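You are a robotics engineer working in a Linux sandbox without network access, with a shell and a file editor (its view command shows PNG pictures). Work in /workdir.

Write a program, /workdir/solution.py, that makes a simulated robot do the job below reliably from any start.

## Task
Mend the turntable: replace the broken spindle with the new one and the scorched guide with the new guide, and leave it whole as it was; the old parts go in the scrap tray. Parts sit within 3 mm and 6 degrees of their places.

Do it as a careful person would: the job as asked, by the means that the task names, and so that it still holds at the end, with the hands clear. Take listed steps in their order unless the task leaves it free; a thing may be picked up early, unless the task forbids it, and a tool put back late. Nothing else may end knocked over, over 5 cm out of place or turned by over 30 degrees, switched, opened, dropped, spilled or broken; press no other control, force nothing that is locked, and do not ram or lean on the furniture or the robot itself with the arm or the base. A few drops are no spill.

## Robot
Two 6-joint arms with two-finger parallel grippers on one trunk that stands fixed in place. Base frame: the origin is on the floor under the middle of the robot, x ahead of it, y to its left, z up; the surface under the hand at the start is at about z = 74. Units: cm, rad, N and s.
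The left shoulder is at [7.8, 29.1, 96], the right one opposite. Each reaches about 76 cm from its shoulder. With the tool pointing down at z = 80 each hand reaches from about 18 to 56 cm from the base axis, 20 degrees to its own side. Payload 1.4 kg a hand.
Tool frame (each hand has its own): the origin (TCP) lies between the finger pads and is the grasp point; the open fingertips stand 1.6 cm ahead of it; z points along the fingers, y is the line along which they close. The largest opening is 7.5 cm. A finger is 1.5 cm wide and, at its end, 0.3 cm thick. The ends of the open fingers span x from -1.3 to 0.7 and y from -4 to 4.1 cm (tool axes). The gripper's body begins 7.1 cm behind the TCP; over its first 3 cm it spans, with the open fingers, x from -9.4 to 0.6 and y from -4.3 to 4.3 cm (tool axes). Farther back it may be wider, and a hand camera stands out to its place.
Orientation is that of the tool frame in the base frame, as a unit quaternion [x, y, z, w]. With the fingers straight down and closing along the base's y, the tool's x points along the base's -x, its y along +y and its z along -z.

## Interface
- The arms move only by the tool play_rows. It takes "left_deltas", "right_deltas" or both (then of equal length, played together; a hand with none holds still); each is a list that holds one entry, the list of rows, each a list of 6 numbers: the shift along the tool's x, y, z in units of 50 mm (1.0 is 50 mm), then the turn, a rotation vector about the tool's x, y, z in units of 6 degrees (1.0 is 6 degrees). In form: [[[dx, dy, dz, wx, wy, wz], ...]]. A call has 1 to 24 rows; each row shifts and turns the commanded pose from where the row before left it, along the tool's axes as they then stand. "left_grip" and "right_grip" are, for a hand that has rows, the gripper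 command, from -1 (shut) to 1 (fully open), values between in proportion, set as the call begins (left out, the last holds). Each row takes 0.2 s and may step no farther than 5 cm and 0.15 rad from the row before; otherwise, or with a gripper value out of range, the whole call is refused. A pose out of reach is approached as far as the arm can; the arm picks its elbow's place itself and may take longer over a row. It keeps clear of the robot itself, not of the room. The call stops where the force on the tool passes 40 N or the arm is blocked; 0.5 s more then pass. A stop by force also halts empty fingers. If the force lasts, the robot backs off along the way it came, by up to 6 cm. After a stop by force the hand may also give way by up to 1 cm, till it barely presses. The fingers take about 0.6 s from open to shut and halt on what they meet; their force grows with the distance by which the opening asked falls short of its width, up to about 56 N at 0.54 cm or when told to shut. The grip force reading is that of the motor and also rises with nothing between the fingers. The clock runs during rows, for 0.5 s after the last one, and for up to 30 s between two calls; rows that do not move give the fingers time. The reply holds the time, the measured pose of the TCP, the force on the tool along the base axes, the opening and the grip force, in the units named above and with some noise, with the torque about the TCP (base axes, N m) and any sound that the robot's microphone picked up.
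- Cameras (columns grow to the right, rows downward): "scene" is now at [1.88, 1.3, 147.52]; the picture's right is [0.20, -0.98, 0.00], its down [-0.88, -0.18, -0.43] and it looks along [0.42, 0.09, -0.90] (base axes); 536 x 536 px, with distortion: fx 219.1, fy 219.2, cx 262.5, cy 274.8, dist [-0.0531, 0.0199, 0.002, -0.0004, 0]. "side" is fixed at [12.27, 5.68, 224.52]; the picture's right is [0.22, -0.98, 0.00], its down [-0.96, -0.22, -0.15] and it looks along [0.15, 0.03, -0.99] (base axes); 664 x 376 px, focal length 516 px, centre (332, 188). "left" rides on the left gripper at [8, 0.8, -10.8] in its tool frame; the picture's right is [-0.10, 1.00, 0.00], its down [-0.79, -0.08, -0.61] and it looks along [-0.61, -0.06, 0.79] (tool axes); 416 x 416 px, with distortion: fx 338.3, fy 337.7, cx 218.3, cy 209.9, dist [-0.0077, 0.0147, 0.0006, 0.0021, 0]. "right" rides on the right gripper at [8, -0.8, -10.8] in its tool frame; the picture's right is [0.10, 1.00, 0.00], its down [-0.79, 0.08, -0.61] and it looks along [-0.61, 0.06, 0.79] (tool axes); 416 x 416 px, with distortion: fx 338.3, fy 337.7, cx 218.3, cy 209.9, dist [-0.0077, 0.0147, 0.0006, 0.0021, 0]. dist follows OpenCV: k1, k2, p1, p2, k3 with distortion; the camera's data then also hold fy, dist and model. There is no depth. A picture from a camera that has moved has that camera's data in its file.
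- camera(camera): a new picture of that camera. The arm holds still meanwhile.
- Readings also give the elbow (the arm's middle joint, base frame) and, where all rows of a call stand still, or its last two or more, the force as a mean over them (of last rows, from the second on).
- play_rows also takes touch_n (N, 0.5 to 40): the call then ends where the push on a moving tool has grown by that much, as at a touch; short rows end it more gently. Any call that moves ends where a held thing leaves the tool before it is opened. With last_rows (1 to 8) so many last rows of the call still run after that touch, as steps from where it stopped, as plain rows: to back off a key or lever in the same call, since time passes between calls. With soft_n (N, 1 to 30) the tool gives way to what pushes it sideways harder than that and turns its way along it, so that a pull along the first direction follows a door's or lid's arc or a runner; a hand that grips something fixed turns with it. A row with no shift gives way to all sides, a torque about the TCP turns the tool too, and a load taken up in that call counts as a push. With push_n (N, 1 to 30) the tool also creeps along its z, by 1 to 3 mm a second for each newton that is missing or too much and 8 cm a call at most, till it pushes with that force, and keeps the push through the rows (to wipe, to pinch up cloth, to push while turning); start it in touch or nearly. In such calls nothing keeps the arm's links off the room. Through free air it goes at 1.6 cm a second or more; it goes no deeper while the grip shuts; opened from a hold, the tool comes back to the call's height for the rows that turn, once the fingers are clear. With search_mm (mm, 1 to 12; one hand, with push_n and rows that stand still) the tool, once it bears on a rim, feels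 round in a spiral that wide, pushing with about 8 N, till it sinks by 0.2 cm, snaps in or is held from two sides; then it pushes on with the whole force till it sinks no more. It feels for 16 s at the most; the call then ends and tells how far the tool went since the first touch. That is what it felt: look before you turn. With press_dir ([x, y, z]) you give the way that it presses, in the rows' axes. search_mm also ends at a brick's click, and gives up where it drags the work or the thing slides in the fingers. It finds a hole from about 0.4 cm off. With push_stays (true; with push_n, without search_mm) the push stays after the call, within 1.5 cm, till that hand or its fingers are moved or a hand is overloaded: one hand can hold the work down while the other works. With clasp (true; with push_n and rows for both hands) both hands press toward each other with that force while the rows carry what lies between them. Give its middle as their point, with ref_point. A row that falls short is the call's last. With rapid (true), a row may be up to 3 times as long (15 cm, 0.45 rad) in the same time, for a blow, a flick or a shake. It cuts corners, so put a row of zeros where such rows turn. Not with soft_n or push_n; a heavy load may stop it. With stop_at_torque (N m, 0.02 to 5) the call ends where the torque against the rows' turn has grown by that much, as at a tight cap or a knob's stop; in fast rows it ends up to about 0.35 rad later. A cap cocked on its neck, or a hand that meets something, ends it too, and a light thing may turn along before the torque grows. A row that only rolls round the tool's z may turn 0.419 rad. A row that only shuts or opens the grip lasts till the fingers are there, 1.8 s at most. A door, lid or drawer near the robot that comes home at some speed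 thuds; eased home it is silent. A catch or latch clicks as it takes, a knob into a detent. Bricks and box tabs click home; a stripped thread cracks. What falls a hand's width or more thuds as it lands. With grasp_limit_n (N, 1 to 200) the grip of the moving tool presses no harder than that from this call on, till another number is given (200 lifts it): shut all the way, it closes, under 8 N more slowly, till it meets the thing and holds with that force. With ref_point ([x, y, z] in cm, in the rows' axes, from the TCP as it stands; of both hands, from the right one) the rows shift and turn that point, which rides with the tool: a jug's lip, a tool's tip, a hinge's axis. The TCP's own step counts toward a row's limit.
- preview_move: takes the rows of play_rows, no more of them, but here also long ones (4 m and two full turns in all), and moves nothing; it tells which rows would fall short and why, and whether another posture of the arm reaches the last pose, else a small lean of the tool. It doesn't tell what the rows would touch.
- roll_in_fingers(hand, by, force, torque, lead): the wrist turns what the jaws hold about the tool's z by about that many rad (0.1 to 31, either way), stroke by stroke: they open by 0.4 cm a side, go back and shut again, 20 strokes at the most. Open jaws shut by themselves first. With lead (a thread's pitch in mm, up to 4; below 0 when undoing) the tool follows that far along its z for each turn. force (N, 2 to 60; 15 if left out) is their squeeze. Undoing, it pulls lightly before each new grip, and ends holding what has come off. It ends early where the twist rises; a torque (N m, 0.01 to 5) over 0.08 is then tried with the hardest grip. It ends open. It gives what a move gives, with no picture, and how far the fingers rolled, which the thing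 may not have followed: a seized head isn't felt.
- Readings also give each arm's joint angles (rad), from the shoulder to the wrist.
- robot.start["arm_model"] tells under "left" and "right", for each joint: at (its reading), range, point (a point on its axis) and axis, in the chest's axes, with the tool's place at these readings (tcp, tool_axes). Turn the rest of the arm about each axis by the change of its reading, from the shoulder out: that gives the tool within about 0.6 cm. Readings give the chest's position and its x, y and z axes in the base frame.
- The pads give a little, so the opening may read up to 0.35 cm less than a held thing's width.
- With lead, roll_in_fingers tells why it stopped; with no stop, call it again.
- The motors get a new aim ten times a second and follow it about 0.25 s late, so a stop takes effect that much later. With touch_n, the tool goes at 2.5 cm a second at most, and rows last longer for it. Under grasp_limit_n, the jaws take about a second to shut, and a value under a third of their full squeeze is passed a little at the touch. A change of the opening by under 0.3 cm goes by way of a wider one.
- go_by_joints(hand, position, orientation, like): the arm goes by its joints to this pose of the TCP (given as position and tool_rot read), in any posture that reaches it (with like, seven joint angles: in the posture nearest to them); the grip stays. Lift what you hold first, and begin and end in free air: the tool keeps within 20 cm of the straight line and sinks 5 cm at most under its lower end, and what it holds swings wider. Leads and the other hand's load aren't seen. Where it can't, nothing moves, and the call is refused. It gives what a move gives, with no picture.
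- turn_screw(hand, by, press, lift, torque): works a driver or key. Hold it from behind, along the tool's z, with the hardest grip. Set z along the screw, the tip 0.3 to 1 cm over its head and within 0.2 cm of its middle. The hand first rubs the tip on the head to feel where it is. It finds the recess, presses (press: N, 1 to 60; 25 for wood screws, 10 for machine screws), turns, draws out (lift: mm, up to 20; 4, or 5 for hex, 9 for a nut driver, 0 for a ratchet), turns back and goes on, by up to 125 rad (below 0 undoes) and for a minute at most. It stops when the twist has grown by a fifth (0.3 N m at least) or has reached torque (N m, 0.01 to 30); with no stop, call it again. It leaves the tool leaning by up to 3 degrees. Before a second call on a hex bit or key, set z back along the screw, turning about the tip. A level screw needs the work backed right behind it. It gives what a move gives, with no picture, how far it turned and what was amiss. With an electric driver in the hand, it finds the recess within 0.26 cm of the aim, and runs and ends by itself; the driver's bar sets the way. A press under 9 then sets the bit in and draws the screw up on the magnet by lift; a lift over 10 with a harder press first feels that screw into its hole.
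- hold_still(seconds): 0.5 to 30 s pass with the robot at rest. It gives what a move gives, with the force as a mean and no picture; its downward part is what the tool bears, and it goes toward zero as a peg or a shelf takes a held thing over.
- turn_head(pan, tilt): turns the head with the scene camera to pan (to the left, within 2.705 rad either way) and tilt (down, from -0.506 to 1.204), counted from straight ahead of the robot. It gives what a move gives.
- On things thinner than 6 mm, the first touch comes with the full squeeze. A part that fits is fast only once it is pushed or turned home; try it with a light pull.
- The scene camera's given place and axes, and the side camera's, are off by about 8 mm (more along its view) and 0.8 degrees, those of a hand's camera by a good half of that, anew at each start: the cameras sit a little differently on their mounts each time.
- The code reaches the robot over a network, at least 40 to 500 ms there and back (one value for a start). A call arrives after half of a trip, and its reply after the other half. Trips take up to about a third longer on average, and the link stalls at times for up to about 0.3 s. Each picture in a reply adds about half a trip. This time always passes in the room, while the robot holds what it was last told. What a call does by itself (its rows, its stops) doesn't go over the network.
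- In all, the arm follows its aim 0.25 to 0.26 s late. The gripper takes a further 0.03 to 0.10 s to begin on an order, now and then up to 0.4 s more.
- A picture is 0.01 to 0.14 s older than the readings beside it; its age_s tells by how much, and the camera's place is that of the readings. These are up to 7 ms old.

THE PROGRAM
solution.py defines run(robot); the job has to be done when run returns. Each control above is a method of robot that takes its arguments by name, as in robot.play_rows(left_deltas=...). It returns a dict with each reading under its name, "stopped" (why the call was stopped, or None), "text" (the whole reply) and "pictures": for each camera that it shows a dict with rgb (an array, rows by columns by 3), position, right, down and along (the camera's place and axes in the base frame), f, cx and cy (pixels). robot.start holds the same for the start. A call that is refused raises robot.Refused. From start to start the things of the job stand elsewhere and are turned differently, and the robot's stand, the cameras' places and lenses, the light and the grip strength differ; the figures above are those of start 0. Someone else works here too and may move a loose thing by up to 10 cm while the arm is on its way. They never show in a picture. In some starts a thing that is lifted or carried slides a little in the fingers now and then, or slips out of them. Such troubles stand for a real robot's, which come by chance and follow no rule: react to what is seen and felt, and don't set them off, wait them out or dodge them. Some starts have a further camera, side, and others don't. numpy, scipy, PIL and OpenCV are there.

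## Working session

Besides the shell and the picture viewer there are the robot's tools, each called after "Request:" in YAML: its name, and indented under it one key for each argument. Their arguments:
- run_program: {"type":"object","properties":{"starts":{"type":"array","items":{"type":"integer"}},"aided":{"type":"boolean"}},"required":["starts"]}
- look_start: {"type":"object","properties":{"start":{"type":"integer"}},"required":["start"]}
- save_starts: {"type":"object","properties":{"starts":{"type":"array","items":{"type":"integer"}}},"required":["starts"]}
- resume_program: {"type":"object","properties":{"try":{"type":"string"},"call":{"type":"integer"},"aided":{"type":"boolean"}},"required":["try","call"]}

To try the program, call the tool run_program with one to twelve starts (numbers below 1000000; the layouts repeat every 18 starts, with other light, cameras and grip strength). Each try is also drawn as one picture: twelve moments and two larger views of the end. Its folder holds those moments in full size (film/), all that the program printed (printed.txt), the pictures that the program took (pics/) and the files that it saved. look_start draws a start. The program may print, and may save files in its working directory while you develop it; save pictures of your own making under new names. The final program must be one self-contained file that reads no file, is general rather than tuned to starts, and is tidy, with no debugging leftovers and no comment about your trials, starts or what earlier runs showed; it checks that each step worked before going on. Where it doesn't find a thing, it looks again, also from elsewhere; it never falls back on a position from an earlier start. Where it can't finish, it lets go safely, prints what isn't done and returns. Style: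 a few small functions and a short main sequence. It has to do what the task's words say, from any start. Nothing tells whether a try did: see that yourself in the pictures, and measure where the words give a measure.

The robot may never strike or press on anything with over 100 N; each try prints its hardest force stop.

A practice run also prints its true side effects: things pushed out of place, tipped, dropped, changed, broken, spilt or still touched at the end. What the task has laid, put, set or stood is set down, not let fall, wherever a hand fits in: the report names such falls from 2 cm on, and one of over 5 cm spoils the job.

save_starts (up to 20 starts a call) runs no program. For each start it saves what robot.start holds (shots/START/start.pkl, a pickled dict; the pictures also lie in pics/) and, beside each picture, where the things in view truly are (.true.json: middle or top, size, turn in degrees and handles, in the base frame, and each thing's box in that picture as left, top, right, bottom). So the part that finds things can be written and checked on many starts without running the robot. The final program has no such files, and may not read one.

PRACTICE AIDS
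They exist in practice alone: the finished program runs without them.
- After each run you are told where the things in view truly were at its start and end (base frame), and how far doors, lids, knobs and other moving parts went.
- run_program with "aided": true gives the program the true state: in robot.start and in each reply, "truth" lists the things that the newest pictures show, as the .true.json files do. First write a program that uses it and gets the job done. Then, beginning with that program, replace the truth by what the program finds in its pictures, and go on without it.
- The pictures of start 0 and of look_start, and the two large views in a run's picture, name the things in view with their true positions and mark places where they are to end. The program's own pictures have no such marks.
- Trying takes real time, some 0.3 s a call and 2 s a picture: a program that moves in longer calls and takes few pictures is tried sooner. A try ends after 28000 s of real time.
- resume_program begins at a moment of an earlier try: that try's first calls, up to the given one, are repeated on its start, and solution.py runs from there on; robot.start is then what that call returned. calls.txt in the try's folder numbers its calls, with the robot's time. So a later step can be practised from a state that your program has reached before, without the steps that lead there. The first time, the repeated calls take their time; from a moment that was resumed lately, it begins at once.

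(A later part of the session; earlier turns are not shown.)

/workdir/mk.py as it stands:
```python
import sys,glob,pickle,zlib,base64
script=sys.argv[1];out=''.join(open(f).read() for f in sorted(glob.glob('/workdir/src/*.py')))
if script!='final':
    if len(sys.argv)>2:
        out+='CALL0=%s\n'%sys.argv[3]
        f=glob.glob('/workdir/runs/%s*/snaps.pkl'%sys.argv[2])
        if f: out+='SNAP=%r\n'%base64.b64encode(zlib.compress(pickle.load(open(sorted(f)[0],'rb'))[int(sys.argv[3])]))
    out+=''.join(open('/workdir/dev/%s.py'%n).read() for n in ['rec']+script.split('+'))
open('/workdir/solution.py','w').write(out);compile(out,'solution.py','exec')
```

```bash
cd /workdir && cat src/k_main*
```

```text
# ---------------------------------------------------------------- the job

LEEWAYS = (0.15, 0.15, 0.16, 0.17, 0.18, 0.2, 0.22, 0.24, 0.24, 0.24, 0.24, 0.24)
GUIDE_LEEWAYS = (0.21, 0.22, 0.23, 0.24, 0.25, 0.26)
TRUST, GLASS_SHIFT = np.array([[0.15], [1.0]]), np.array([[0.28], [0.0]])


class Job(Finder):
    """The steps of the repair; each is repeated until the pictures show it done."""

    def bring(self, part, arrived, goals, arms, fitting=False):
        """Takes the part to one of the goals, by way of the bare table if no grasp suits both ends."""
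        for leeway in LEEWAYS:
            self.require(part)
            if arrived(leeway):
                return
            poses = goals()
            plan = make_plan(self, part, poses, arms)
            transfer = Transfer(self, part, plan or self.plan_regrasp(part, poses, arms))
            try:
                if plan and fitting:
                    transfer.fit()
                else:
                    transfer.lay()
            except Retry as trouble:
                print(f"{part.name}: {trouble}; trying again")
                part.failed += (transfer.origin @ transfer.grasp.tool,)
                part.loosen(spread(0.4, 3))
            finally:
                transfer.let_go()
        raise GiveUp(f"the {part.name} does not get to its place")

    def stopovers(self, part, goals, arms, spare):
        """Lists of poses on the bare table that bring the part nearer to its goals, the most useful first."""
        def leading(poses, targets):
            good = np.array([any(ways_to_hold(self, part, pose, targets, arms)) for pose in poses])
            safe = good & np.roll(good, 1) & np.roll(good, -1)
            return list(compress(poses, safe if safe.any() else good))

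        wish = apply(self.base.pose, [-12, 34 * arms[0].outward, -5])
        place = self.free_place(arms[0], part, wish, wish, spare)
        stands = spins(shift(place) @ part.rests[0], 0, 360, 15)
        yield leading(stands, goals)
        if tilt(part.pose) > rad(20):
            turned = spins(part.lying_at(place), 0, 360, 15)
            yield leading(turned, goals)
            yield stands
            yield leading(turned, stands)
            yield spins(shift(place) @ part.on_edge, 0, 360, 15)

    def plan_regrasp(self, part, goals, arms):
        """Tries a place near by, then a roomy one; at last the hand makes do with less room."""
        for margin, spare in product((HAND_MARGIN, HAND_MARGIN / 2), (1.8, 9)):
            for poses in self.stopovers(part, goals, arms, spare):
                plan = make_plan(self, part, poses, arms, margin)
                if plan:
                    return plan
        raise GiveUp(f"no hand can take the {part.name}")

    def near_seat(self, part, pose, distance):
        return any(near(self.base.pose @ seat, pose, distance, 4) for seat in part.seats)

    def seated(self, part, leeway):
        """A part that snaps into a socket is centred by that."""
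        centred = self.snapped if part.entry else norm(apply(inv(self.base.pose), part.point)[:2]) < leeway
        return centred and self.near_seat(part, part.pose, 0.5)

    def install(self, part, arms, arrived=None):
        def goals():
            return [self.base.pose @ seat for seat in part.seats]

        self.bring(part, arrived or partial(self.seated, part), goals, arms, fitting=True)

    def in_tray(self, part):
        self.require(self.tray)
        return (np.abs(apply(inv(self.tray.pose) @ part.pose, part.balls[:, :3])) < [11.3, 12.3, 3]).all()

    def scrap(self, part):
        """A part that has fallen into the tray is taken up again and set down, if a hand fits in."""
        def goals():
            floor = self.tray.pose @ up(-2.6)
            rest = part.lying_at(floor[:3, 3]) if tilt(part.pose) > rad(40) else floor @ part.rests[0]
            return spins(rest, 0, 360, 15)

        self.bring(part, lambda _: self.in_tray(part), goals, [self.right, self.left])
        if part.fallen:
            with suppress(GiveUp):
                self.bring(part, lambda _: self.in_tray(part) and not part.fallen, goals, [self.right, self.left])

    def take_out(self, part):
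        """Once an old part is off the base the work can go on; the tray is checked again at the end."""
        try:
            self.scrap(part)
        except GiveUp:
            if norm(part.point - self.base.point) < 20:
                raise

    def set_platter_aside(self):
        platter, guide = self.platter, self.new_guide

        def arrived(_):
            return platter.point[2] < TABLE_Z + 3 and norm(platter.point - guide.point) > platter.radius + 6

        def goals():
            place = self.free_place(self.left, platter, apply(self.base.pose, [0, 48, -5]), [38, 45])
            return spins(shift(place) @ platter.rests[0], 0, 360, 10)

        self.bring(platter, arrived, goals, [self.left])

    def find_old_guide(self):
        """The new guide is to be turned as the old one is."""
        base, guide = self.base, self.old_guide
        pictures = filter(self.see_hub, self.views(self.right, base.point, 30))
        in_well = [(guide.rests, base.point[2] - 0.4)]
        if not any(self.spot(picture, guide, base.point, 1, in_well) for picture in pictures):
            self.require(guide)
        self.new_guide.seats = spins(GUIDE_SEAT @ turn("z", yaw(inv(base.pose) @ guide.pose)), 0, 360, 120)

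    def replace_spindle(self):
        self.take_out(self.old_spindle)
        self.put_spindle_in()

    def put_spindle_in(self):
        self.install(self.new_spindle, [self.right, self.left])

    def replace_guide(self):
        self.take_out(self.old_guide)
        self.put_guide_in()

    def put_guide_in(self):
        """The platter must not lie on the guide or in its way."""
        self.new_guide.loosen(spread(0.4, 2))
        self.find(self.new_guide, patience=1)
        self.set_platter_aside()
        self.install(self.new_guide, [self.left, self.right])

    def misfits(self):
        """How far platter and guide lie off the spindle, from two sides: glass shifts things along a view."""
        parts, ways, offsets = (self.platter, self.new_guide), [], []
        for arm in (self.right, self.left):
            for picture in islice(self.views(arm, self.base.point + 3 * UP, 38), 3):
                self.see_hub(picture)
                spindle, *poses = found = [self.sighting(picture, part) for part in (self.new_spindle, *parts)]
                if all(pose is not None for pose in found) and self.near_seat(self.new_guide, poses[1], 1.5):
                    way = turn("z", -heading(self.base.point - arm.camera.point))[:2, :2]
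                    ways.extend(TRUST * way)
                    offsets.extend(TRUST * (way @ (poses - spindle)[:, :2, 3].T + GLASS_SHIFT))
                    break
        return norm(np.linalg.lstsq(ways, offsets, rcond=None)[0], axis=0) if ways else (np.inf, np.inf)

    def put_platter_back(self):
        """The platter may push the guide aside or ride up on the spindle; then both are put in anew."""
        platter, misfits = self.platter, np.full(2, np.inf)

        def arrived(leeway):
            height = apply(inv(self.base.pose @ PLATTER_SEAT), platter.point)[2]
            if height < -1.3:
                return False
            misfits[:] = self.misfits() if height < 0.33 else np.inf
            if not self.near_seat(platter, platter.pose, 0.6):
                misfits[0] = np.inf
            return misfits[0] < min(leeway + 0.06, 0.25) or misfits[1] > guide_leeway

        for attempt, guide_leeway in enumerate(GUIDE_LEEWAYS):
            if attempt or not self.snapped:
                self.set_platter_aside()
                self.put_spindle_in()
                self.put_guide_in()
            self.install(platter, [self.left, self.right], arrived)
            if misfits[1] <= guide_leeway and self.snapped:
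                return
        raise GiveUp("the platter does not settle on the guide")

    def check_scrap(self):
        self.scrap(self.old_spindle)
        self.scrap(self.old_guide)

    def clear_hands(self):
        for arm in (self.left, self.right, self.left):
            self.park(arm)


def run(robot):
    job = Job(robot)
    to_do = {"find the things": job.survey,
             "take the platter off": job.set_platter_aside,
             "see how the old guide lies": job.find_old_guide,
             "replace the spindle": job.replace_spindle,
             "replace the guide": job.replace_guide,
             "put the platter back": job.put_platter_back,
             "check the scrap tray": job.check_scrap}
    try:
        for name, step in list(to_do.items()):
            step()
            del to_do[name]
        print("The turntable is mended.")
    except GiveUp as reason:
        print(f"Stopped, as {reason}. Not done: {', '.join(to_do)}.")
    finally:
        job.clear_hands()
```

```bash
cd /workdir && cat src/0_head.py src/f_arm.py src/g_bench.py
```

```text
"""Mends the turntable: platter off, old spindle and guide into the scrap tray, new ones in, platter back.

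Things are found by fitting their outlines to the pictures of the hands' cameras. One Kalman filter keeps their
poses together with the errors of the arms' readings. Every step is checked by sight and repeated if need be.
"""
import re
from collections import namedtuple
from contextlib import suppress
from functools import lru_cache, partial
from itertools import chain, compress, cycle, islice, product, starmap

import cv2
import numpy as np
from scipy.spatial.distance import cdist
from scipy.spatial.transform import Rotation


# ---------------------------------------------------------------- one arm

STIFFNESS = np.array([80.0, 80.0, 80.0, 11.0, 10.0, 10.0])
FRICTION = np.array([3.6, 4.5, 3.6, 9.5, 10.0, 9.5]) / 1000
UNREAD_SAG = rad([0.0, 0.04, 0.0, 0.34, 0.6, 0.6])
PLAY = rad([0.1, 0.0, 0.0, 0.0, 0.0, 0.1])
FULL_OPENING = 7.5
NO_LOAD = (np.zeros(3), 0.0)
STILL = [[0.0] * 6] * 2


def sweep(start, goal, step):
    """Tool poses seen from the shoulder: round the shoulder, tipping no more than start and goal differ."""
    first, last = joint_angles(start), joint_angles(goal)
    swing = wrap(heading(goal[:3, 3]) - heading(start[:3, 3]))
    spin = last[0] - first[0] - last[5] + first[5]
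    spin += wrap(yaw(goal @ inv(start)) - spin)
    unswung, unspun = apply(turn("z", -swing), goal[:3, 3]), turn("z", -spin) @ goal
    count = int(np.ceil(max(norm(goal[:3, 3] - start[:3, 3]), 28 * np.abs(last - first).max(), 1e-6) / step))
    poses = []
    for share in np.arange(1, count + 1) / count:
        poses.append(turn("z", share * spin) @ between(start, unspun, share))
        poses[-1][:3, 3] = apply(turn("z", share * swing), start[:3, 3] + share * (unswung - start[:3, 3]))
    return poses


def chord(start, goal, bow):
    """A sweep along the straight line, bowed ahead by so much."""
    poses = sweep(start, goal, 9.0)
    for share, pose in zip(np.linspace(0, 1, len(poses) + 1)[1:], poses):
        pose[:3, 3] = start[:3, 3] + share * (goal[:3, 3] - start[:3, 3]) + [bow * np.sin(np.pi * share), 0, 0]
    return poses


def rows_between(start, goal, pace=1.0):
    twist = to_twist(inv(start) @ goal)
    count = int(np.ceil(max(norm(twist[:3]) / 4.8, norm(twist[3:]) / 0.145, 1e-6) / pace))
    moves = Rotation.from_rotvec(-np.outer(np.arange(count) / count, twist[3:])).apply(twist[:3])
    return [(np.r_[move / 5, twist[3:] / rad(6)] / count).round(6).tolist() for move in moves]


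class Arm:
    """Moves the tool to true poses: it allows for the joints' friction, sag and false readings."""

    def __init__(self, robot, belief, side):
        self.robot, self.side = robot, side
        self.outward = np.sign(SHOULDERS[side][1])
        lean = np.r_[0, 0, -0.15, rad([-0.38 * self.outward, -0.83, 0])]
        self.shoulder = Unknown(belief, shift(SHOULDERS[side]) @ from_twist(lean), spread([0.5, 0.4, 0.3], 0.3))
        self.offsets = Unknown(belief, np.eye(4), np.diag(rad([0.7, 0.9, 0.7, 1.8, 1.5, 2.8]) ** 2))
        self.offsets.value[:] = rad([0, 0.55, 0.15, 0, 0, 0])
        self.stray = Unknown(belief, np.eye(4), spread(0.1, 0.2))
        self.slack, self.trim, self.load, self.last_sound = np.zeros(6), np.zeros(6), NO_LOAD, (0.0, "")
        self.read(robot.start)
        self.command, self.stopped = joint_frames(self.angles)[-1], False
        self.mount = inv(shift(SHOULDERS[side]) @ self.command) @ Picture(robot.start["pictures"][side]).pose
        self.camera = Thing(belief, "camera")
        self.camera.put(self.pose @ self.mount, spread([0.28, 0.28, 0.55], 0.45), self)
        self.fingers = Thing(belief, "fingers")
        self.fingers.put(self.pose, spread(0.01, 0.05), self)

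    def read(self, reply):
        self.posture, self.opening = list(reply[self.side + "_joint angles"]), reply[self.side + "_grip_width"]
        self.squeeze = reply[self.side + "_gripper_force"]
        swing, lift, _, elbow, pitch, bend, roll = self.posture
        self.angles = np.array([swing, lift, elbow, pitch, bend - np.pi / 2, roll])
        self.angles[[0, 4, 5]] *= -self.outward

    def note(self, reply):
        before = self.angles
        self.read(reply)
        for sound in re.findall("snap|pop", str(reply.get("heard"))):
            self.last_sound = (reply["t"], sound)
        keep = np.exp(-norm(self.angles - before) / 0.8)
        self.stray.loosen((1 - keep ** 2) * spread(0.1, 0.2), keep)
        self.slack = np.clip(self.slack + before - self.angles, -PLAY, PLAY)

    def torques(self, angles):
        """Joint torques from the arm's own weight and from its load."""
        frames = joint_frames(angles)
        return own_torques(frames), weight_torques(frames, apply(frames[-1], self.load[0]), self.load[1])

    def unread(self, angles):
        return self.offsets.value + self.slack + UNREAD_SAG * sum(self.torques(angles))

    @property
    def frames(self):
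        return self.shoulder.local @ joint_frames(self.angles + self.unread(self.angles))

    @property
    def pose(self):
        return self.frames[-1] @ self.stray.local

    def slopes(self):
        return (self.shoulder.columns(adjoint(self.shoulder.local)) + self.stray.columns(adjoint(self.pose))
                + self.offsets.columns(joint_twists(self.frames)))

    def from_shoulder(self, pose):
        return inv(self.shoulder.local) @ pose @ inv(self.stray.local)

    def in_room(self, tool):
        return self.shoulder.local @ tool @ self.stray.local

    def path(self, stations, step):
        """The poses that the tool passes on its way through the stations."""
        tools = [self.from_shoulder(pose) for pose in stations]
        return [self.in_room(tool) for start, goal in zip(tools, tools[1:]) for tool in sweep(start, goal, step)]

    def room(self, pose):
        """How far the joints stay from their limits at this pose."""
        return joint_room(joint_angles(self.from_shoulder(pose)) - self.offsets.value)

    def swung(self, pose, height):
        """The pose as the shoulder's lifting joint alone would bring it to this height."""
        joint = self.frames[1]
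        for _ in range(2):
            rise = np.cross(joint[:3, 1], pose[:3, 3] - joint[:3, 3])[2]
            pose = joint @ turn("y", (height - pose[2, 3]) / rise) @ inv(joint) @ pose
        return pose

    def nudged(self, pose, point):
        """The pose as the three large joints alone would bring it to a point near by."""
        twists = adjoint(inv(pose)) @ joint_twists(self.frames)[:, :3]
        return pose @ from_twist(twists @ np.linalg.solve(twists[:3], apply(inv(pose), point)))

    def call(self, rows, **options):
        try:
            reply = self.robot.play_rows(**{self.side + "_deltas": [rows]}, **options)
        except self.robot.Refused:
            return False
        self.note(reply)
        return not reply["stopped"] and "out of reach" not in reply["text"]

    def play(self, rows, **options):
        """Plays rows; tells whether they all ran to their end."""
        if all(self.call(rows[first:first + 24], **options) for first in range(0, len(rows), 24)):
            return True
        self.call(STILL)
        if self.opening < 0.1 or not self.load[1]:
            self.load, self.trim = NO_LOAD, np.zeros(6)
        self.command, self.stopped = joint_frames(self.holding_aim(self.angles))[-1], True
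        return False

    def restate(self):
        """A stop leaves the robot's commanded pose known only roughly; this sets it anew."""
        with suppress(self.robot.Refused):
            reply = self.robot.go_by_joints(
                hand=self.side, position=(self.command[:3, 3] + SHOULDERS[self.side]).tolist(),
                orientation=Rotation.from_matrix(self.command[:3, :3]).as_quat().tolist(), like=self.posture)
            self.note(reply)
            self.stopped = bool(reply["stopped"])

    def holding_aim(self, angles):
        own, load = self.torques(angles)
        return angles + self.trim - (load + 0.03 * own) / STIFFNESS

    def move(self, *goals, step=2.5, press=None, **options):
        """Goes through the goals; with press (N) it ends bearing down on whatever it meets."""
        if self.stopped:
            self.restate()
        aims, before, lead = [], self.angles, np.zeros(6)
        for tool in map(self.from_shoulder, self.path([self.pose, *goals], step)):
            angles = joint_angles(tool)
            angles = angles - self.unread(angles)
            lead, before = np.clip(lead + (angles - before) / 0.003, -1, 1), angles
            rest = self.holding_aim(angles)
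            aims.append(rest + lead * (FRICTION + PLAY + 0.15 * np.abs(sum(self.torques(angles))) / STIFFNESS))
        if press is None:
            aims += [aims[-1], aims[-1], rest]
        else:
            push = weight_torques(joint_frames(angles), tool[:3, 3], press) / STIFFNESS
            aims += list(aims[-1] + np.outer(np.linspace(0, 1, 3 + int(abs(press))), push))
        commands = [joint_frames(within_range(aim))[-1] for aim in aims]
        rows = sum(map(rows_between, commands, commands[1:]), rows_between(self.command, commands[0], 0.2))
        self.command = commands[-1]
        done = self.play(rows, **options)
        if done and press is None and joint_room(angles) > 0.03:
            error = np.clip(angles - self.angles, -0.04, 0.04)
            self.trim = np.clip(self.trim + 0.8 * error - 0.55 * np.clip(error, -0.01, 0.01), -0.08, 0.08)
        return done

    def settle(self, goal, cm=0.15, degrees=1.0, tries=4, step=1.0):
        for _ in range(tries):
            if near(self.pose, goal, cm, degrees):
                return True
            self.move(goal, step=step)
        return False

    def grip(self, opening, force=200):
        self.play(STILL, grasp_limit_n=force, **{self.side + "_grip": 2 * opening / FULL_OPENING - 1})

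    def look(self):
        self.play(STILL[:1])
        self.stray.loosen(spread(0.05, 0.05))
        return Picture(self.robot.camera(camera=self.side)["pictures"][self.side], self.camera)


# ---------------------------------------------------------------- moving about the bench

SIGHT = np.array([-0.42, 0.0, 0.9075])


class GiveUp(Exception):
    """The job cannot go on."""


def sight_line(arm, pose, point):
    """Balls from the camera to a point; near that they may be in the way of other things."""
    return np.linspace([*apply(pose, arm.mount[:3, 3]), 0], [*point, -3], 30)


def faces(arm, point, distance):
    """Whether the hand's camera has a good view of the point from where it is."""
    seen = apply(inv(arm.pose), point) - arm.mount[:3, 3]
    return 0.65 * distance < norm(seen) < 1.7 * distance and seen @ SIGHT > 0.99 * norm(seen)


class Bench:
    """Both arms and all things; finds ways and viewpoints that keep clear of them."""

    def __init__(self, robot):
        self.belief = Belief()
        self.left, self.right = Arm(robot, self.belief, "left"), Arm(robot, self.belief, "right")
        self.things, self.parts = [], []

    def add(self, kind, name):
        self.things.append(kind(self.belief, name))
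        return self.things[-1]

    def other(self, arm):
        return self.left if arm is self.right else self.right

    @property
    def snapped(self):
        """A spindle snaps as it goes home on the shaft, and pops as it comes off."""
        return max(self.left.last_sound, self.right.last_sound)[1] != "pop"

    def hand(self, arm):
        """Balls that stand for the hand and what it holds, in the tool's frame."""
        held = [placed(thing.local, thing.balls) for thing in self.things if thing.holder is arm]
        return np.concatenate([hand_balls(arm.opening), *held])

    def arm_balls(self, arm, pose, hand=None):
        """The hand and the arm's links at a pose of the tool."""
        joints = (arm.shoulder.local @ joint_frames(joint_angles(arm.from_shoulder(pose))))[:, :3, 3]
        links = balls(np.linspace(joints[1:3], joints[2:4], 7)[1:].reshape(-1, 3), LINK_RADIUS)
        return np.r_[placed(pose, self.hand(arm) if hand is None else hand), links]

    def gap(self, arm, some_balls, but=()):
        """The least distance from the balls to anything but this arm and the things named."""
        points, radii, other = some_balls[:, :3], some_balls[:, 3], self.other(arm)
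        found = [points[:, 2] - TABLE_Z, np.where(radii < LINK_RADIUS, distances(ROBOT_SOLIDS, points), np.inf)]
        others = [] if other in but else [self.arm_balls(other, other.pose) + [0, 0, 0, 1.5]]
        for thing in self.things:
            if thing.known and not thing.holder and thing not in but:
                if thing.solids:
                    found.append(distances(thing.solids, apply(inv(thing.pose), points)))
                else:
                    others.append(placed(thing.pose, thing.balls))
        return min([(np.min(found, 0) - radii).min()] + [clearance(some_balls, group) for group in others])

    def allows(self, arm, pose, gap, room, hand=None, but=()):
        return arm.room(pose) > room and self.gap(arm, self.arm_balls(arm, pose, hand), but) > gap

    def route(self, arm, start, goal, hand=None, but=()):
        """Stations of a free way to the goal, as low as will do, or None."""
        gap = min(1.5, *(self.gap(arm, self.arm_balls(arm, pose, hand), but) - 0.15 for pose in (start, goal)))
        room = min(0.03, arm.room(start) - 0.01)
        lowest = min(start[2, 3], goal[2, 3])
        heights = [lowest] + [height for height in (82, 84, 86, 88, 91, 95, 100) if height > lowest]
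        for out, height, bow in product((0, 6, 12), heights, (None, 0, -5)):
            first, last = (arm.from_shoulder(self.lifted(arm, pose, height, out)) for pose in (start, goal))
            middle = [last] if bow is None else chord(first, last, bow)
            way = [arm.in_room(tool) for tool in (first, *middle)] + [goal]
            passed = arm.path([start, *way], 1.5)
            if all(self.allows(arm, pose, gap, room, hand, but) for pose in passed[3::6] + passed):
                return way
        return None

    @staticmethod
    def lifted(arm, pose, height, out):
        ahead = np.clip(36 - pose[0, 3], 0, out)
        pose = shift(ahead, 0, max(0, height - pose[2, 3])) @ pose
        swing = turn("z", heading(pose[:3, 3] - SHOULDERS[arm.side]))
        pivot = shift(pose[:3, 3]) @ swing
        leaning = [pivot @ turn("y", -rad(lean)) @ inv(pivot) @ pose for lean in (0, 10, 20, 30)]
        return next((tool for tool in leaning[:1 if arm.load[1] else 4] if arm.room(tool) > 0.08), pose)

    def travel(self, arm, goal, step=3.0):
        way = self.route(arm, arm.pose, goal)
        return way is not None and arm.move(*way, step=step)

    def viewpoints(self, arm, point, distance, elevation=65, azimuth=0):
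        """Tool poses from which the hand's camera sees the point, those nearest to the wish first."""
        ahead = heading(point - SHOULDERS[arm.side])
        wishes = product(range(-120, 121, 15), (-30, -20, -10, 0, 10), (0.7, 0.85, 1, 1.2, 1.45), (0, -25, 25))
        for aside, higher, farther, roll in sorted(wishes, key=lambda w: norm(np.subtract(w, (0, 0, 1, 0))
                                                                              / (45, 12, 0.25, 25))):
            view = (turn("z", ahead + rad(azimuth + aside)) @ turn("y", rad(elevation + higher - 65)) @ FINGERS_DOWN
                    @ from_twist(np.r_[0, 0, 0, SIGHT * rad(roll)]))
            pose = shift(point) @ view @ shift(-arm.mount[:3, 3] - SIGHT * distance * farther)
            if self.allows(arm, pose, 2.0, 0.12) and self.gap(arm, sight_line(arm, pose, point), self.parts) > 0:
                yield pose

    def face(self, arm, point, distance, elevation=65, azimuth=0):
        """Turns the hand's camera toward a point."""
        poses = self.viewpoints(arm, point, distance, elevation, azimuth)
        return any(self.travel(arm, pose) for pose in islice(poses, 8))

    def park(self, arm):
        pose = shift(32, 42 * arm.outward, 97) @ turn("z", rad(25) * arm.outward) @ FINGERS_DOWN
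        return near(arm.pose, pose, 3, 10) or self.travel(arm, pose)

    def look(self, arm):
        """A picture from the hand's camera, with both hands masked out."""
        picture = arm.look()
        if arm.opening > FULL_OPENING - 0.1:
            observe(picture, arm.fingers, lambda eye: finger_outline(arm.opening), picture.free)
        blank_hand(picture.free, picture, inv(arm.camera.local), arm.opening)
        other = self.other(arm)
        tool = inv(arm.camera.pose) @ other.pose
        for x, y, z, radius in placed(inv(arm.camera.pose), self.arm_balls(other, other.pose)):
            if z > 3 and radius > 1.4 and np.hypot(x, y) < 1.5 * z:
                centre = np.round(picture.pixels(np.array([x, y, z]))).astype(int)
                cv2.circle(picture.free, centre.tolist(), int(radius * picture.focal[0] / z), 0, -1)
        if tool[2, 3] > 12:
            blank_fingers(picture.free, picture, tool, other.opening, 5)
        return picture

    def unhidden(self, picture, thing, level):
        """The part of the picture in which nothing known hides what lies at this level."""
        free = picture.free.copy()
        for other in self.things:
            if other.known and other is not thing and not (other.clear and thing in self.parts):
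                hulls = [apply(other.pose, corners(solid)) for solid in other.solids]
                for hull in hulls or [ball[:3] + circle(ball[3], 0, 8) for ball in placed(other.pose, other.balls)]:
                    above = apply(inv(picture.camera.pose), np.maximum(hull, [-np.inf, -np.inf, level]))
                    if hull[:, 2].max() > level + 0.3 and above[:, 2].min() > 1:
                        blank(free, picture, above, 2)
        return free
```

```bash
cd /workdir && cat src/h_things.py src/i_find.py
```

```text
# ---------------------------------------------------------------- the things of the job

PAD = np.array([0.0, 0.0, 0.6])
TIP_CORNERS = np.array([[0.69, 0.0, 1.39], [-0.39, 0.0, 1.39]])
PLATTER_SEAT, GUIDE_SEAT, SPINDLE_SEAT = up(3.27), up(0.35), up(1.45) @ turn("z", -np.pi / 2)
Grasp = namedtuple("Grasp", "tool opening widths cost")


def pinch(lean):
    """A tool that points down, leaning about its closing line, with its lowest corner at z = 0."""
    tool = turn("y", -rad(lean)) @ FINGERS_DOWN @ shift(-PAD)
    return up(-apply(tool, TIP_CORNERS)[:, 2].min()) @ tool


def radial_grasps(angles, radius, z, leans, opening, widths, slant=0, cost=0.0):
    """Grasps that close along a radius, with the hand facing either way round."""
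    places = [turn("z", rad(angle)) @ shift(radius, 0, z) @ turn("y", rad(slant)) for angle in angles]
    return [Grasp(place @ turn("z", rad(way)) @ pinch(lean), opening, widths, cost + (abs(lean - 12) / 60) ** 2)
            for place, way, lean in product(places, (90, -90), leans)]


def moved(grasps, *poses):
    return [grasp._replace(tool=pose @ grasp.tool) for pose in poses for grasp in grasps]


def glass_rim(eye, z, channel=DARK):
    """The platter shows a dark line along those parts of its rim that are seen about from above."""
    edges = outline(circle(12.19, z, 180), channel)
    rays = eye - edges.points
    slant = np.arctan2(-(rays * edges.points)[:, :2].sum(1) / 12.19, rays[:, 2])
    return only(edges, (slant > rad(-23)) & (slant < rad(32)))


class Base(Thing):
    """Its frame lies on the hub, 5 cm over the table, with x toward the back wall."""
    solids = (box((-15.3, 15.3), (-15.1, 15.1), (-5, 0.0)), box((14.5, 15.3), (-15.1, 15.1), (0, 4.6)),
              box((-15.3, -9.3), (-15.1, 15.1), (-5, 0.4)), box((9.3, 15), (-15.1, 15.1), (-5, 0.4)),
              box((-15, 15), (9.3, 15.1), (-5, 0.4)), box((-15, 15), (-15.1, -9.3), (-5, 0.4)),
              box((-15, 15), (14.7, 15.1), (-5, 0.9)), box((-15, 15), (-15.1, -14.7), (-5, 0.9)),
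              box((-13, 13), (-17.2, 17.2), (-5, -4.6)), box((21, 60), (-30, 38), (-5, 24)),
              box((-80, 80), (76, 120), (-5, 80)))
    rests, cell, distance, covered = spins(up(5), -45, 46, 3), 0.4, 46, True

    well = joined(outline(circle(9.27, 0.46, 120)[::-1], PALE), outline(circle(0.8, 0.16, 24), DARK),
                  outline(circle(0.2, 0.18, 10) + [0, -3.1, 0], RED))

    def shapes(self):
        return (self.shape if self.covered else lambda eye: self.well,)

    def shape(self, eye):
        """The front edge and the side rails, with the platter in its place."""
        parts = [outline([[-14.52, 14, 0.36], [-14.52, -14, 0.36]], PALE)]
        for side in (1, -1):
            for y, z in [(14.75, 0.89)] if eye[1] * side > 14.75 else [(14.75, 0.31), (15.0, 0.89)]:
                parts.append(outline([[14 * side, y * side, z], [-14 * side, y * side, z]], PALE))
        edges = joined(*parts)
        through = edges.points + (eye - edges.points) * 2.8 / eye[2]
        return joined(only(edges, norm(through[:, :2], axis=1) > 12.7), glass_rim(eye, PLATTER_SEAT[2, 3]))


class Tray(Thing):
    solids = (box((-11.5, 11.5), (-12.5, 12.5), (-3, -2.6)),
              *(box((x - 0.25, x + 0.25), (-12.5, 12.5), (-3, 0)) for x in (-11.3, 11.3)),
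              *(box((-11.5, 11.5), (y - 0.25, y + 0.25), (-3, 0)) for y in (-12.3, 12.3)))
    rests, cell, distance = spins(up(3), -90, 90, 3), 0.5, 40

    def shape(self, eye):
        return silhouette(eye, [corners(box((-11.5, 11.5), (-12.5, 12.5), (-3, 0)))], RED, 0.8)


class Block(Thing):
    solids = (cylinder(2.8, (-1.6, 0)),)
    rests, cell, distance = [up(1.6)], 0.15, 24

    def shape(self, eye):
        return joined(outline(circle(2.8, 0, 48), ANY), outline(circle(0.75, 0, 24), DARK))


class Part(Thing):
    """A thing to be carried: it has grasps, a force to hold it with and a weight."""
    weight, cell, hover, on_edge = 0.0, 0.15, 0.9, up(2.3)
    lift, entry, foot = 3.0, 0.0, np.eye(4)
    watchers, snug = ("holder", "helper"), (0, FULL_OPENING)
    failed, fallen = (), False

    def droop(self, opening):
        return 0.0

    def has_its_colour(self, picture, pose):
        return True

    def come_to_rest(self):
        self.put(self.pose, spread(0.4, 3))

    def stances(self):
        """A flat part may also lie with one side up on something."""
        leaning = (up(self.radius * np.sin(angle)) @ turn("y", angle) @ rest
                   for angle in rad([12, 22]) for rest in self.rests[::8])
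        return self.rests, [pose for lean in leaning for pose in spins(lean, 0, 360, 30)]

    def height(self, pose):
        """How far its frame lies over its lowest point at this pose."""
        return (self.balls[:, 3] - self.balls[:, :3] @ pose[2, :3]).max()

    def lying_at(self, place):
        """Its pose if it lay at another place as it does now."""
        return shift(place - self.point) @ up(self.height(self.pose)) @ self.pose


class Spindle(Part):
    """Its frame lies on top of the head, with x toward the lobe that has the red dot."""
    lobe = np.r_[circle(2.46, 0, 4, -0.39, 0.39), circle(2.66, -0.54, 4, -0.386, 0.386),
                 prism(np.array([[1, 0.8, 0], [1, -0.8, 0]]), 0.22)]
    pieces = [prism(circle(1.36, 0, 30), 0.22), prism(circle(0.64, 0, 16), 2.65), *three(lobe)]
    dot = np.array([1.82, 0, 0])
    balls = np.r_[balls(np.concatenate(three([[2.1, 0.5, -0.2], [2.1, -0.5, -0.2], [1, 0, -0.2]])), 0.55),
                  balls([[0, 0, -0.3], [0, 0, -1.2], [0, 0, -2.1]], 0.65)]
    lying = up(1.95) @ turn("y", rad(-58))
    on_edge, on_head = up(2.2) @ turn("y", rad(-85)), turn("y", np.pi)
    rests = spins(up(2.78), 0, 120, 8) + spins(lying, 0, 360, 10)
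    along_lobe = radial_grasps((0, 120, 240), 0.62, -1.0, range(-18, 43, 6), 5.6, (3.3, 4.5))
    across_lobes = radial_grasps([90], 0, -1.0, range(-84, 85, 6), 7.0, (4.6, 5.5), cost=0.25)
    by_stem = radial_grasps((30, 90, 150), 0, 1.0, range(-60, 61, 10), 3.2, (0.9, 1.6), cost=0.5)
    grasps = (along_lobe + moved(moved(across_lobes, shift(-0.4, 0, 0)), *spins(up(0), 0, 360, 120))
              + moved(by_stem, on_head))
    radius, distance, force, hover, entry = 2.7, 22, 25, 0.6, 1.3
    foot, watchers, seats = up(-2.65), ("holder",), [SPINDLE_SEAT]

    def shapes(self):
        return self.shape, partial(self.shape, channel=COLD), partial(self.shape, channel=ANY)

    def has_its_colour(self, picture, pose):
        return np.median(sample(picture.channels[RED], picture.locate(apply(pose, self.balls[None, :, :3])))) < 0.5

    def stances(self):
        """It may also lie on its head, or askew against something."""
        tipped = [turn("y", -rad(tip)) @ turn("z", rad(roll)) for tip in (30, 55, 80, 150) for roll in (0, 30, 60, 90)]
        askew = [pose for tip in tipped for pose in spins(up(self.height(tip)) @ tip, 0, 360, 20)]
        return self.rests, spins(self.on_head, 0, 120, 8) + askew

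    def shape(self, eye, channel=PALE):
        edges = silhouette(eye, self.pieces, channel, 0.2)
        return joined(edges, outline(circle(0.2, 0, 10) + self.dot, RED)) if eye[2] > 0.3 * norm(eye) else edges

    def orient(self, picture):
        spots = apply(self.pose, three(np.r_[circle(0.08, 0, 7), circle(0.45, 0, 7)] + self.dot))
        red = sample(picture.channels[RED], picture.locate(spots))
        marks = red[:, :8].mean(1) - np.median(red[:, 8:], axis=1)
        shown = marks.max() > max(0.12, 2 * np.median(marks))
        if shown:
            self.spin(rad(120) * marks.argmax())
        return shown != (tilt(self.pose) > rad(100))


class BrokenSpindle(Spindle):
    grasps = [grasp._replace(widths=(0.7 * grasp.widths[0], grasp.widths[1])) for grasp in Spindle.grasps]

    def orient(self, picture):
        return super().orient(picture) or self.point[2] < TABLE_Z + 5

    def shape(self, eye, channel=DARK):
        """The ends of the two lobes without the dot are chipped, and so left out."""
        edges = super().shape(eye, channel)
        return only(edges, (norm(edges.points[:, :2], axis=1) < 2.1) | (edges.points[:, 0] > 0.5))


class Guide(Part):
    """Its frame lies in the middle of the band, with x toward a wheel."""
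    band = [prism(np.r_[circle(7.14, 0.4, 2, a, a + rad(12)), circle(7.52, 0.4, 2, a, a + rad(12))], 0.8)
            for a in rad(np.arange(0, 360, 12))]
    wheels = three(apply(turn("y", np.pi / 2), prism(circle(0.68, 8.27, 16), 0.55)))
    balls = np.r_[balls(circle(7.4, 0, 48), 0.45), balls(circle(7.8, 0, 3), 0.7)]
    rests, distance = spins(up(0.7), 0, 120, 4), 30
    grasps = radial_grasps([a for a in range(0, 360, 10) if 30 <= a % 120 <= 90], 7.33, -0.05, range(0, 37, 12),
                           1.9, (0.12, 0.9))
    radius, force = 8.3, 30

    def shapes(self):
        return self.shape, self.plain_shape

    def shape(self, eye):
        return joined(outline(circle(7.52, 0.4, 60), PALE, 1), outline(circle(7.14, 0.4, 60)[::-1], PALE, 1),
                      silhouette(eye, self.wheels, DARK, 0.2, self.band))

    def rim(self, eye):
        return circle(7.5, 0.4, 80)

    def plain_shape(self, eye, channel=ANY):
        return joined(silhouette(eye, self.band, channel, 0.8, self.wheels),
                      silhouette(eye, self.wheels, channel, 0.2, self.band))


class ScorchedGuide(Guide):
    wheels, share = three(apply(turn("y", np.pi / 2), prism(circle(0.62, 8.2, 16), 0.5))), 0.55

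    def shape(self, eye):
        return self.plain_shape(eye, WARM)


class Platter(Part):
    """Its frame lies level with the top of the rim. Its balls reach lower than it does, as it may droop."""
    solids = (cylinder(12.2, (-1.2, 0)), cylinder(11.6, (-2.3, -1.2)))
    balls = np.r_[balls(circle(11.0, -1.4, 36), 1.4), balls(circle(8.2, -2.1, 24), 1.4), balls(circle(2, -1.7, 6), 1.4)]
    lugs = np.concatenate(three(np.r_[circle(0.3, -2, 8), circle(0.5, -2, 16)] + [0, 2.05, 0]))
    rests, seats, distance, share, clear = [up(2.3)], [PLATTER_SEAT], 34, 0.75, True
    grasps = radial_grasps(range(0, 360, 20), 11.35, -1.5, range(0, 25, 12), 2.4, (0.2, 0.95), slant=30)
    radius, force, snug, weight, lift, watchers = 12.2, 200, (0.47, 0.72), 5.6, 4.2, ("helper",)

    def shapes(self):
        return self.shape, partial(self.shape, channel=ANY)

    def shape(self, eye, channel=DARK):
        return glass_rim(eye, 0, channel)

    def rim(self, eye):
        return self.shape(eye).points

    def orient(self, picture):
        """Over the table its lugs show as pale spots; faint ones count only where they are expected."""
        if self.point[2] > TABLE_Z + 4:
            return True
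        angles = rad(np.arange(-60, 60))
        spots = np.array([apply(self.pose @ turn("z", angle), self.lugs) for angle in angles])
        pale = sample(picture.channels[PALE], picture.locate(spots))
        marks = np.clip(pale / np.median(pale), 0.9, 1.2).mean(1)
        shown = marks.max() - np.median(marks) > 0.015 or abs(angles[marks.argmax()]) < rad(8)
        if shown:
            self.spin(angles[marks.argmax()])
        return shown or tilt(self.pose) > rad(3)

    def come_to_rest(self):
        self.rests = [Platter.rests[0] @ turn("z", yaw(self.pose))]
        flat = shift(self.point[:2], TABLE_Z) @ self.rests[0]
        if near(self.pose, flat, 1.2, 10):
            self.put(flat, spread([0.5, 0.5, 0.15], [0.4, 0.4, 3]))
        else:
            super().come_to_rest()

    def height(self, pose):
        return super().height(pose) - 1.2

    def droop(self, opening):
        """The sloping rim wedges between the fingers: the wider they stay, the lower its far side hangs."""
        return rad(np.interp(opening, (0.4, 0.55, 0.7, 1.0), (-5, 0, 1.5, 13)))


# ---------------------------------------------------------------- finding things

SEARCH = ((0, 0), (0, -16), (0, 16), (14, 0), (-10, 0), (10, -30), (10, 30))
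SURFACES = (TABLE_Z, TABLE_Z + 0.8, TABLE_Z + 5.1)
LOOSE = spread(0.6, 5)
VIEWS = ((1.0, 68, 0), (1.0, 60, 50), (1.0, 60, -50), (1.5, 75, 0), (1.2, 50, 100), (1.2, 50, -100))
Match = namedtuple("Match", "fit pose doubt shape free usual")


def merit(match):
    return match.fit.count * match.fit.share * (0.8 if match.doubt is LOOSE else 1)


def is_sure(match):
    return match.usual and match.fit.share > 0.85 and match.fit.count > 55


def take(picture, thing, match):
    """Puts the thing where the match shows it, at the height of the surface that it was sought on."""
    found = picture.camera.pose @ match.fit.pose
    pose = turn("z", yaw(found @ inv(match.pose))) @ match.pose
    thing.put(shift((found - pose)[:2, 3], 0) @ pose, match.doubt)
    return observe(picture, thing, match.shape, match.free)


class Finder(Bench):
    """Knows the things of the job and finds them with the hands' cameras."""

    def __init__(self, robot):
        super().__init__(robot)
        self.base, self.tray = self.add(Base, "base"), self.add(Tray, "scrap tray")
        self.block, self.platter = self.add(Block, "drilled block"), self.add(Platter, "glass platter")
        self.old_spindle, self.new_spindle = self.add(BrokenSpindle, "broken spindle"), self.add(Spindle, "new spindle")
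        self.old_guide, self.new_guide = self.add(ScorchedGuide, "scorched guide"), self.add(Guide, "new guide")
        self.parts = [thing for thing in self.things if isinstance(thing, Part)]
        self.guess = Thing(self.belief, "guess")

    def see(self, picture, thing):
        """Whether the picture shows the thing about where it is believed to be."""
        covered = thing is self.base and self.base.covered
        free = picture.free if covered else self.unhidden(picture, thing, thing.point[2] + 0.4)
        return thing.known and any(observe(picture, thing, shape, free) for shape in thing.shapes())

    def see_hub(self, picture):
        """Ties the picture to the base, and to the new spindle on it, which also shows through the platter."""
        base, spindle = self.base, self.new_spindle
        marks = [base, spindle] if not spindle.holder and norm(spindle.point - base.point) < 2 else [base]
        return any([self.see(picture, mark) for mark in marks])

    def is_possible(self, picture, part, seen_pose, surface):
        """A part has its colour, does not sink into the surface and is not the other part of its kind."""
        pose = picture.camera.pose @ seen_pose
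        twins = [other for other in self.parts if other.known and other is not part and other.balls is part.balls]
        return (part.has_its_colour(picture, pose) and pose[2, 3] - part.height(pose) > surface - 0.8
                and all(norm(twin.point - pose[:3, 3]) > 3 for twin in twins))

    def matches(self, picture, thing, centre, reach, stance, surface):
        """For each of its shapes, where the picture best shows the thing resting on the surface, if it does."""
        centre = np.r_[centre[:2], surface + stance[0][2, 3]]
        free = self.unhidden(picture, thing, centre[2] + 0.4)
        rests = [up(surface) @ rest for rest in stance]
        if thing not in self.parts:
            doubts = [spread([1.5, 1.5, 0.05], [0.1, 0.1, 4])]
        elif surface == TABLE_Z and stance is thing.rests:
            doubts = [spread([0.6, 0.6, 0.15], [1.5, 1.5, 5]), LOOSE]
        else:
            doubts = [LOOSE]

        def match(pose, doubt):
            self.guess.put(pose, doubt)
            return Match(measure(picture, self.guess, shape, free)[0], pose, doubt, shape, free, stance is thing.rests)

        for shape in thing.shapes():
            poses = likely_poses(picture, free, shape, rests, centre, reach, thing.cell)
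            best = max(starmap(match, product(poses, doubts)), key=merit)
            fit = best.fit
            if (fit.share > thing.share + 0.05 and fit.count > 0.3 * len(shape(inv(fit.pose)[:3, 3]).points)
                    and (thing not in self.parts or self.is_possible(picture, thing, fit.pose, surface))):
                yield best

    def spot(self, picture, thing, centre, reach, ways):
        """Takes the best match for the thing near the centre, for any of these stances and surfaces; or None."""
        doubtful = []
        for match in chain.from_iterable(self.matches(picture, thing, centre, reach, *way) for way in ways):
            if is_sure(match) and take(picture, thing, match):
                return match
            doubtful.append(match)
        return next((match for match in sorted(doubtful, key=merit)[::-1] if take(picture, thing, match)), None)

    def sighting(self, picture, part):
        """The pose of a level part as this picture alone shows it, or None."""
        self.guess.put(part.pose, spread(0.4, [0.5, 0.5, 4]))
        fit, _ = measure(picture, self.guess, part.shape, self.unhidden(picture, part, part.point[2] + 0.4))
        return picture.camera.pose @ fit.pose if fit.share > part.share - 0.1 and fit.count > 45 else None

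    def views(self, arm, point, distance):
        """Pictures of a point from one side after another."""
        ready = bool(faces(arm, point, distance))
        if ready:
            yield self.look(arm)
        for farther, elevation, azimuth in VIEWS[ready:]:
            if self.face(arm, point, distance * farther, elevation, azimuth):
                yield self.look(arm)

    def confirm(self, arm, part):
        """Whether further views bear out a match and show how the part is turned."""
        hits, oriented = 0, False
        for count, picture in enumerate(self.views(arm, part.point, part.distance)):
            if self.see(picture, part):
                hits, oriented = hits + 1, part.orient(picture) or oriented
            elif count > 2 * hits:
                return False
            if oriented and hits > 1:
                return True
        return False

    def identify(self, picture, thing, centre):
        """Whether the picture shows the thing, where it was or else on the table, the tray or the base."""
        known, pose = thing.known, thing.pose
        if thing not in self.parts:
            return self.see(picture, thing) or self.spot(picture, thing, centre, 18, [(thing.rests, TABLE_Z)])
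        if norm(centre - self.base.point) < 12:
            self.see_hub(picture)
        if self.see(picture, thing) and thing.orient(picture):
            return True
        match = self.spot(picture, thing, centre, 18, product(thing.stances(), SURFACES if known else SURFACES[:1]))
        if match and (is_sure(match) and thing.orient(picture) or self.confirm(picture.camera.holder, thing)):
            return True
        thing.put(pose, LOOSE)
        thing.known = known
        return False

    def find(self, thing, point=None, arm=None, patience=len(SEARCH)):
        """Looks for a thing round the point or where it was last, then farther off."""
        point = thing.point if point is None else point
        for count, (x, y) in enumerate(SEARCH[:patience]):
            place = point + [x, y, 0]
            looker = arm or (self.left if place[1] > self.base.point[1] + 3 else self.right)
            self.park(self.other(looker))
            distance = thing.distance + 12 * (count > 0 or not thing.known) * (thing.distance < 35)
            pictures = islice(self.views(looker, place, distance), 2 if count else 6)
            if any(self.identify(picture, thing, place) for picture in pictures):
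                return True
            arm = None
        return False

    def require(self, thing, *where):
        if not self.find(thing, *where):
            raise GiveUp(f"the {thing.name} is not to be seen")

    def calibrate(self, arm):
        """Views of the base from several sides show how far the arm's readings are off."""
        self.park(self.other(arm))
        shown = filter(lambda picture: self.see(picture, self.base), self.views(arm, self.base.point, 40))
        if len(list(islice(shown, 3))) < 2:
            raise GiveUp(f"the {arm.side} camera does not show the base")

    def survey(self):
        """Finds all that stands on the table; the old parts are taken to be in their places."""
        for arm in (self.left, self.right):
            self.look(arm)
        self.require(self.base, np.array([40, 0, TABLE_Z + 5]), self.left)
        self.platter.put(self.base.pose @ PLATTER_SEAT, spread(0.3, 1))
        self.calibrate(self.right)
        self.require(self.tray, apply(self.base.pose, [0, -30, -3]))
        self.find(self.block, apply(self.base.pose, [-12, -26, -3]), patience=1)
        self.require(self.new_spindle, apply(self.base.pose, [-14, -27, -3]))
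        self.calibrate(self.left)
        self.require(self.new_guide, apply(self.base.pose, [0, 30, -4]))
        self.base.covered = False
        self.base.loosen(spread([0.15, 0.15, 0.03], [0, 0, 0.2]))
        seats = {self.platter: PLATTER_SEAT, self.old_guide: GUIDE_SEAT, self.old_spindle: SPINDLE_SEAT}
        for part, seat in seats.items():
            part.put(self.base.pose @ seat, spread([0.5, 0.5, 0.1], [0.5, 0.5, 2]))

    def free_place(self, arm, part, middle, wish, spare=1.8):
        """Looks round the middle for the place nearest to the wish where the table is bare and the part has room."""
        grid = level_grid(np.r_[middle[:2], TABLE_Z], 36, 1.0)
        own = norm((grid - part.point)[..., :2], axis=2) < part.radius + 1
        beside = np.array([distances(self.base.solids, apply(inv(self.base.pose), row)) > 0.5 for row in grid])
        bare, room, wood = np.zeros(own.shape, np.uint8), np.zeros(own.shape), None
        for x, y in ((0, 0), (-8, 12), (10, 12), (16, -4), (-10, -4), (2, 20)):
            if (room > spare).sum() <= 10 and self.face(arm, middle + [x, y * arm.outward, 0], 48, 60):
                picture = self.look(arm)
                pixels = picture.locate(grid)
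                seen = sample(self.unhidden(picture, part, TABLE_Z), pixels) > 0.99
                red, green, blue = cv2.split(np.log(sample(picture.channels[ANY], pixels) + 0.05))
                tint = np.dstack([red - blue, red - green, green / 3])
                wood = np.median(tint[seen & (norm(grid - middle, axis=2) < 15)], 0) if wood is None else wood
                bare[seen & beside & (own | (norm(tint - wood, axis=2) < 0.2))] = 1
                room = cv2.distanceTransform(np.pad(bare, 1), cv2.DIST_L2, 5)[1:-1, 1:-1] - part.radius
        if room.max() <= 0:
            raise GiveUp(f"there is no room on the table for the {part.name}")
        places = grid[room >= min(spare, room.max())]
        return places[norm(places[:, :2] - wish[:2], axis=1).argmin()]
```

```bash
cd /workdir && python mk.py z0 && cat dev/z0.py dev/res.py dev/sm.py
```

```text
def main(r):
    b=Job(r);steps=[b.survey,b.set_platter_aside,b.find_old_guide,b.replace_spindle,b.replace_guide,b.put_platter_back,b.check_scrap,b.clear_hands]
    b.stage=0;restore(b)
    for i in range(b.stage,len(steps)):
        b.stage=i;dprint('=====',steps[i].__name__,len(r.log)-1);steps[i]()
"""verdict from the last truth of aided runs"""
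from u import *
import sys,re
HUB=[(38,8),(38,13),(48,3),(43,3),(48,-7),(33,-2),(43,-2),(43,13),(38,-7),(43,-7),(48,13),(43,8),(48,-7),(43,8),(43,3),(48,3),(38,13),(43,13)]
for d in sum((sorted(glob.glob('/workdir/runs/%s*'%a)) for a in sys.argv[1:]),[]):
    T=open(d+'/dbg.txt').read();print('==',d[-12:])
    for m in re.finditer(r'^>> (DEVDROP (\w+ \w+).*|.*)$',T,re.M):
        if m[2]:
            n=re.search(r'pic (\d+) . '+m[2]+r'.*TRUE (.*)',T[m.end():]);print('  drop',m[2],n and (n[1],n[2]))
        elif 'not between' not in m[1]: print('     ',m[1][:110])
"""one line per run: calls per stage, platter grips"""
from u import *
import sys,re
for d in sorted(glob.glob('/workdir/runs/%s*'%sys.argv[1])):
    t=open(d+'/dbg.txt').read();n=[int(x) for x in re.findall(r'^===== \w+ (\d+)',t,re.M)];L=pickle.load(open(d+'/log.pkl','rb'))
    g=[(i,o['left_grip_width']) for i,(m,k,o) in enumerate(L) if k.get('left_grip')==-1 and k.get('grasp_limit_n')==200]
    print(d.split('/')[-1],np.diff(n+[len(L)]),'grips',''.join(('>' if j and i-g[j-1][0]<6 else ' ')+'%.2f'%w for j,(i,w) in enumerate(g)),'leant',sum('leant' in o.get('text','') for m,k,o in L),'stops',t.count('STOP'),[o['heard'] for m,k,o in L if o.get('heard')])
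```

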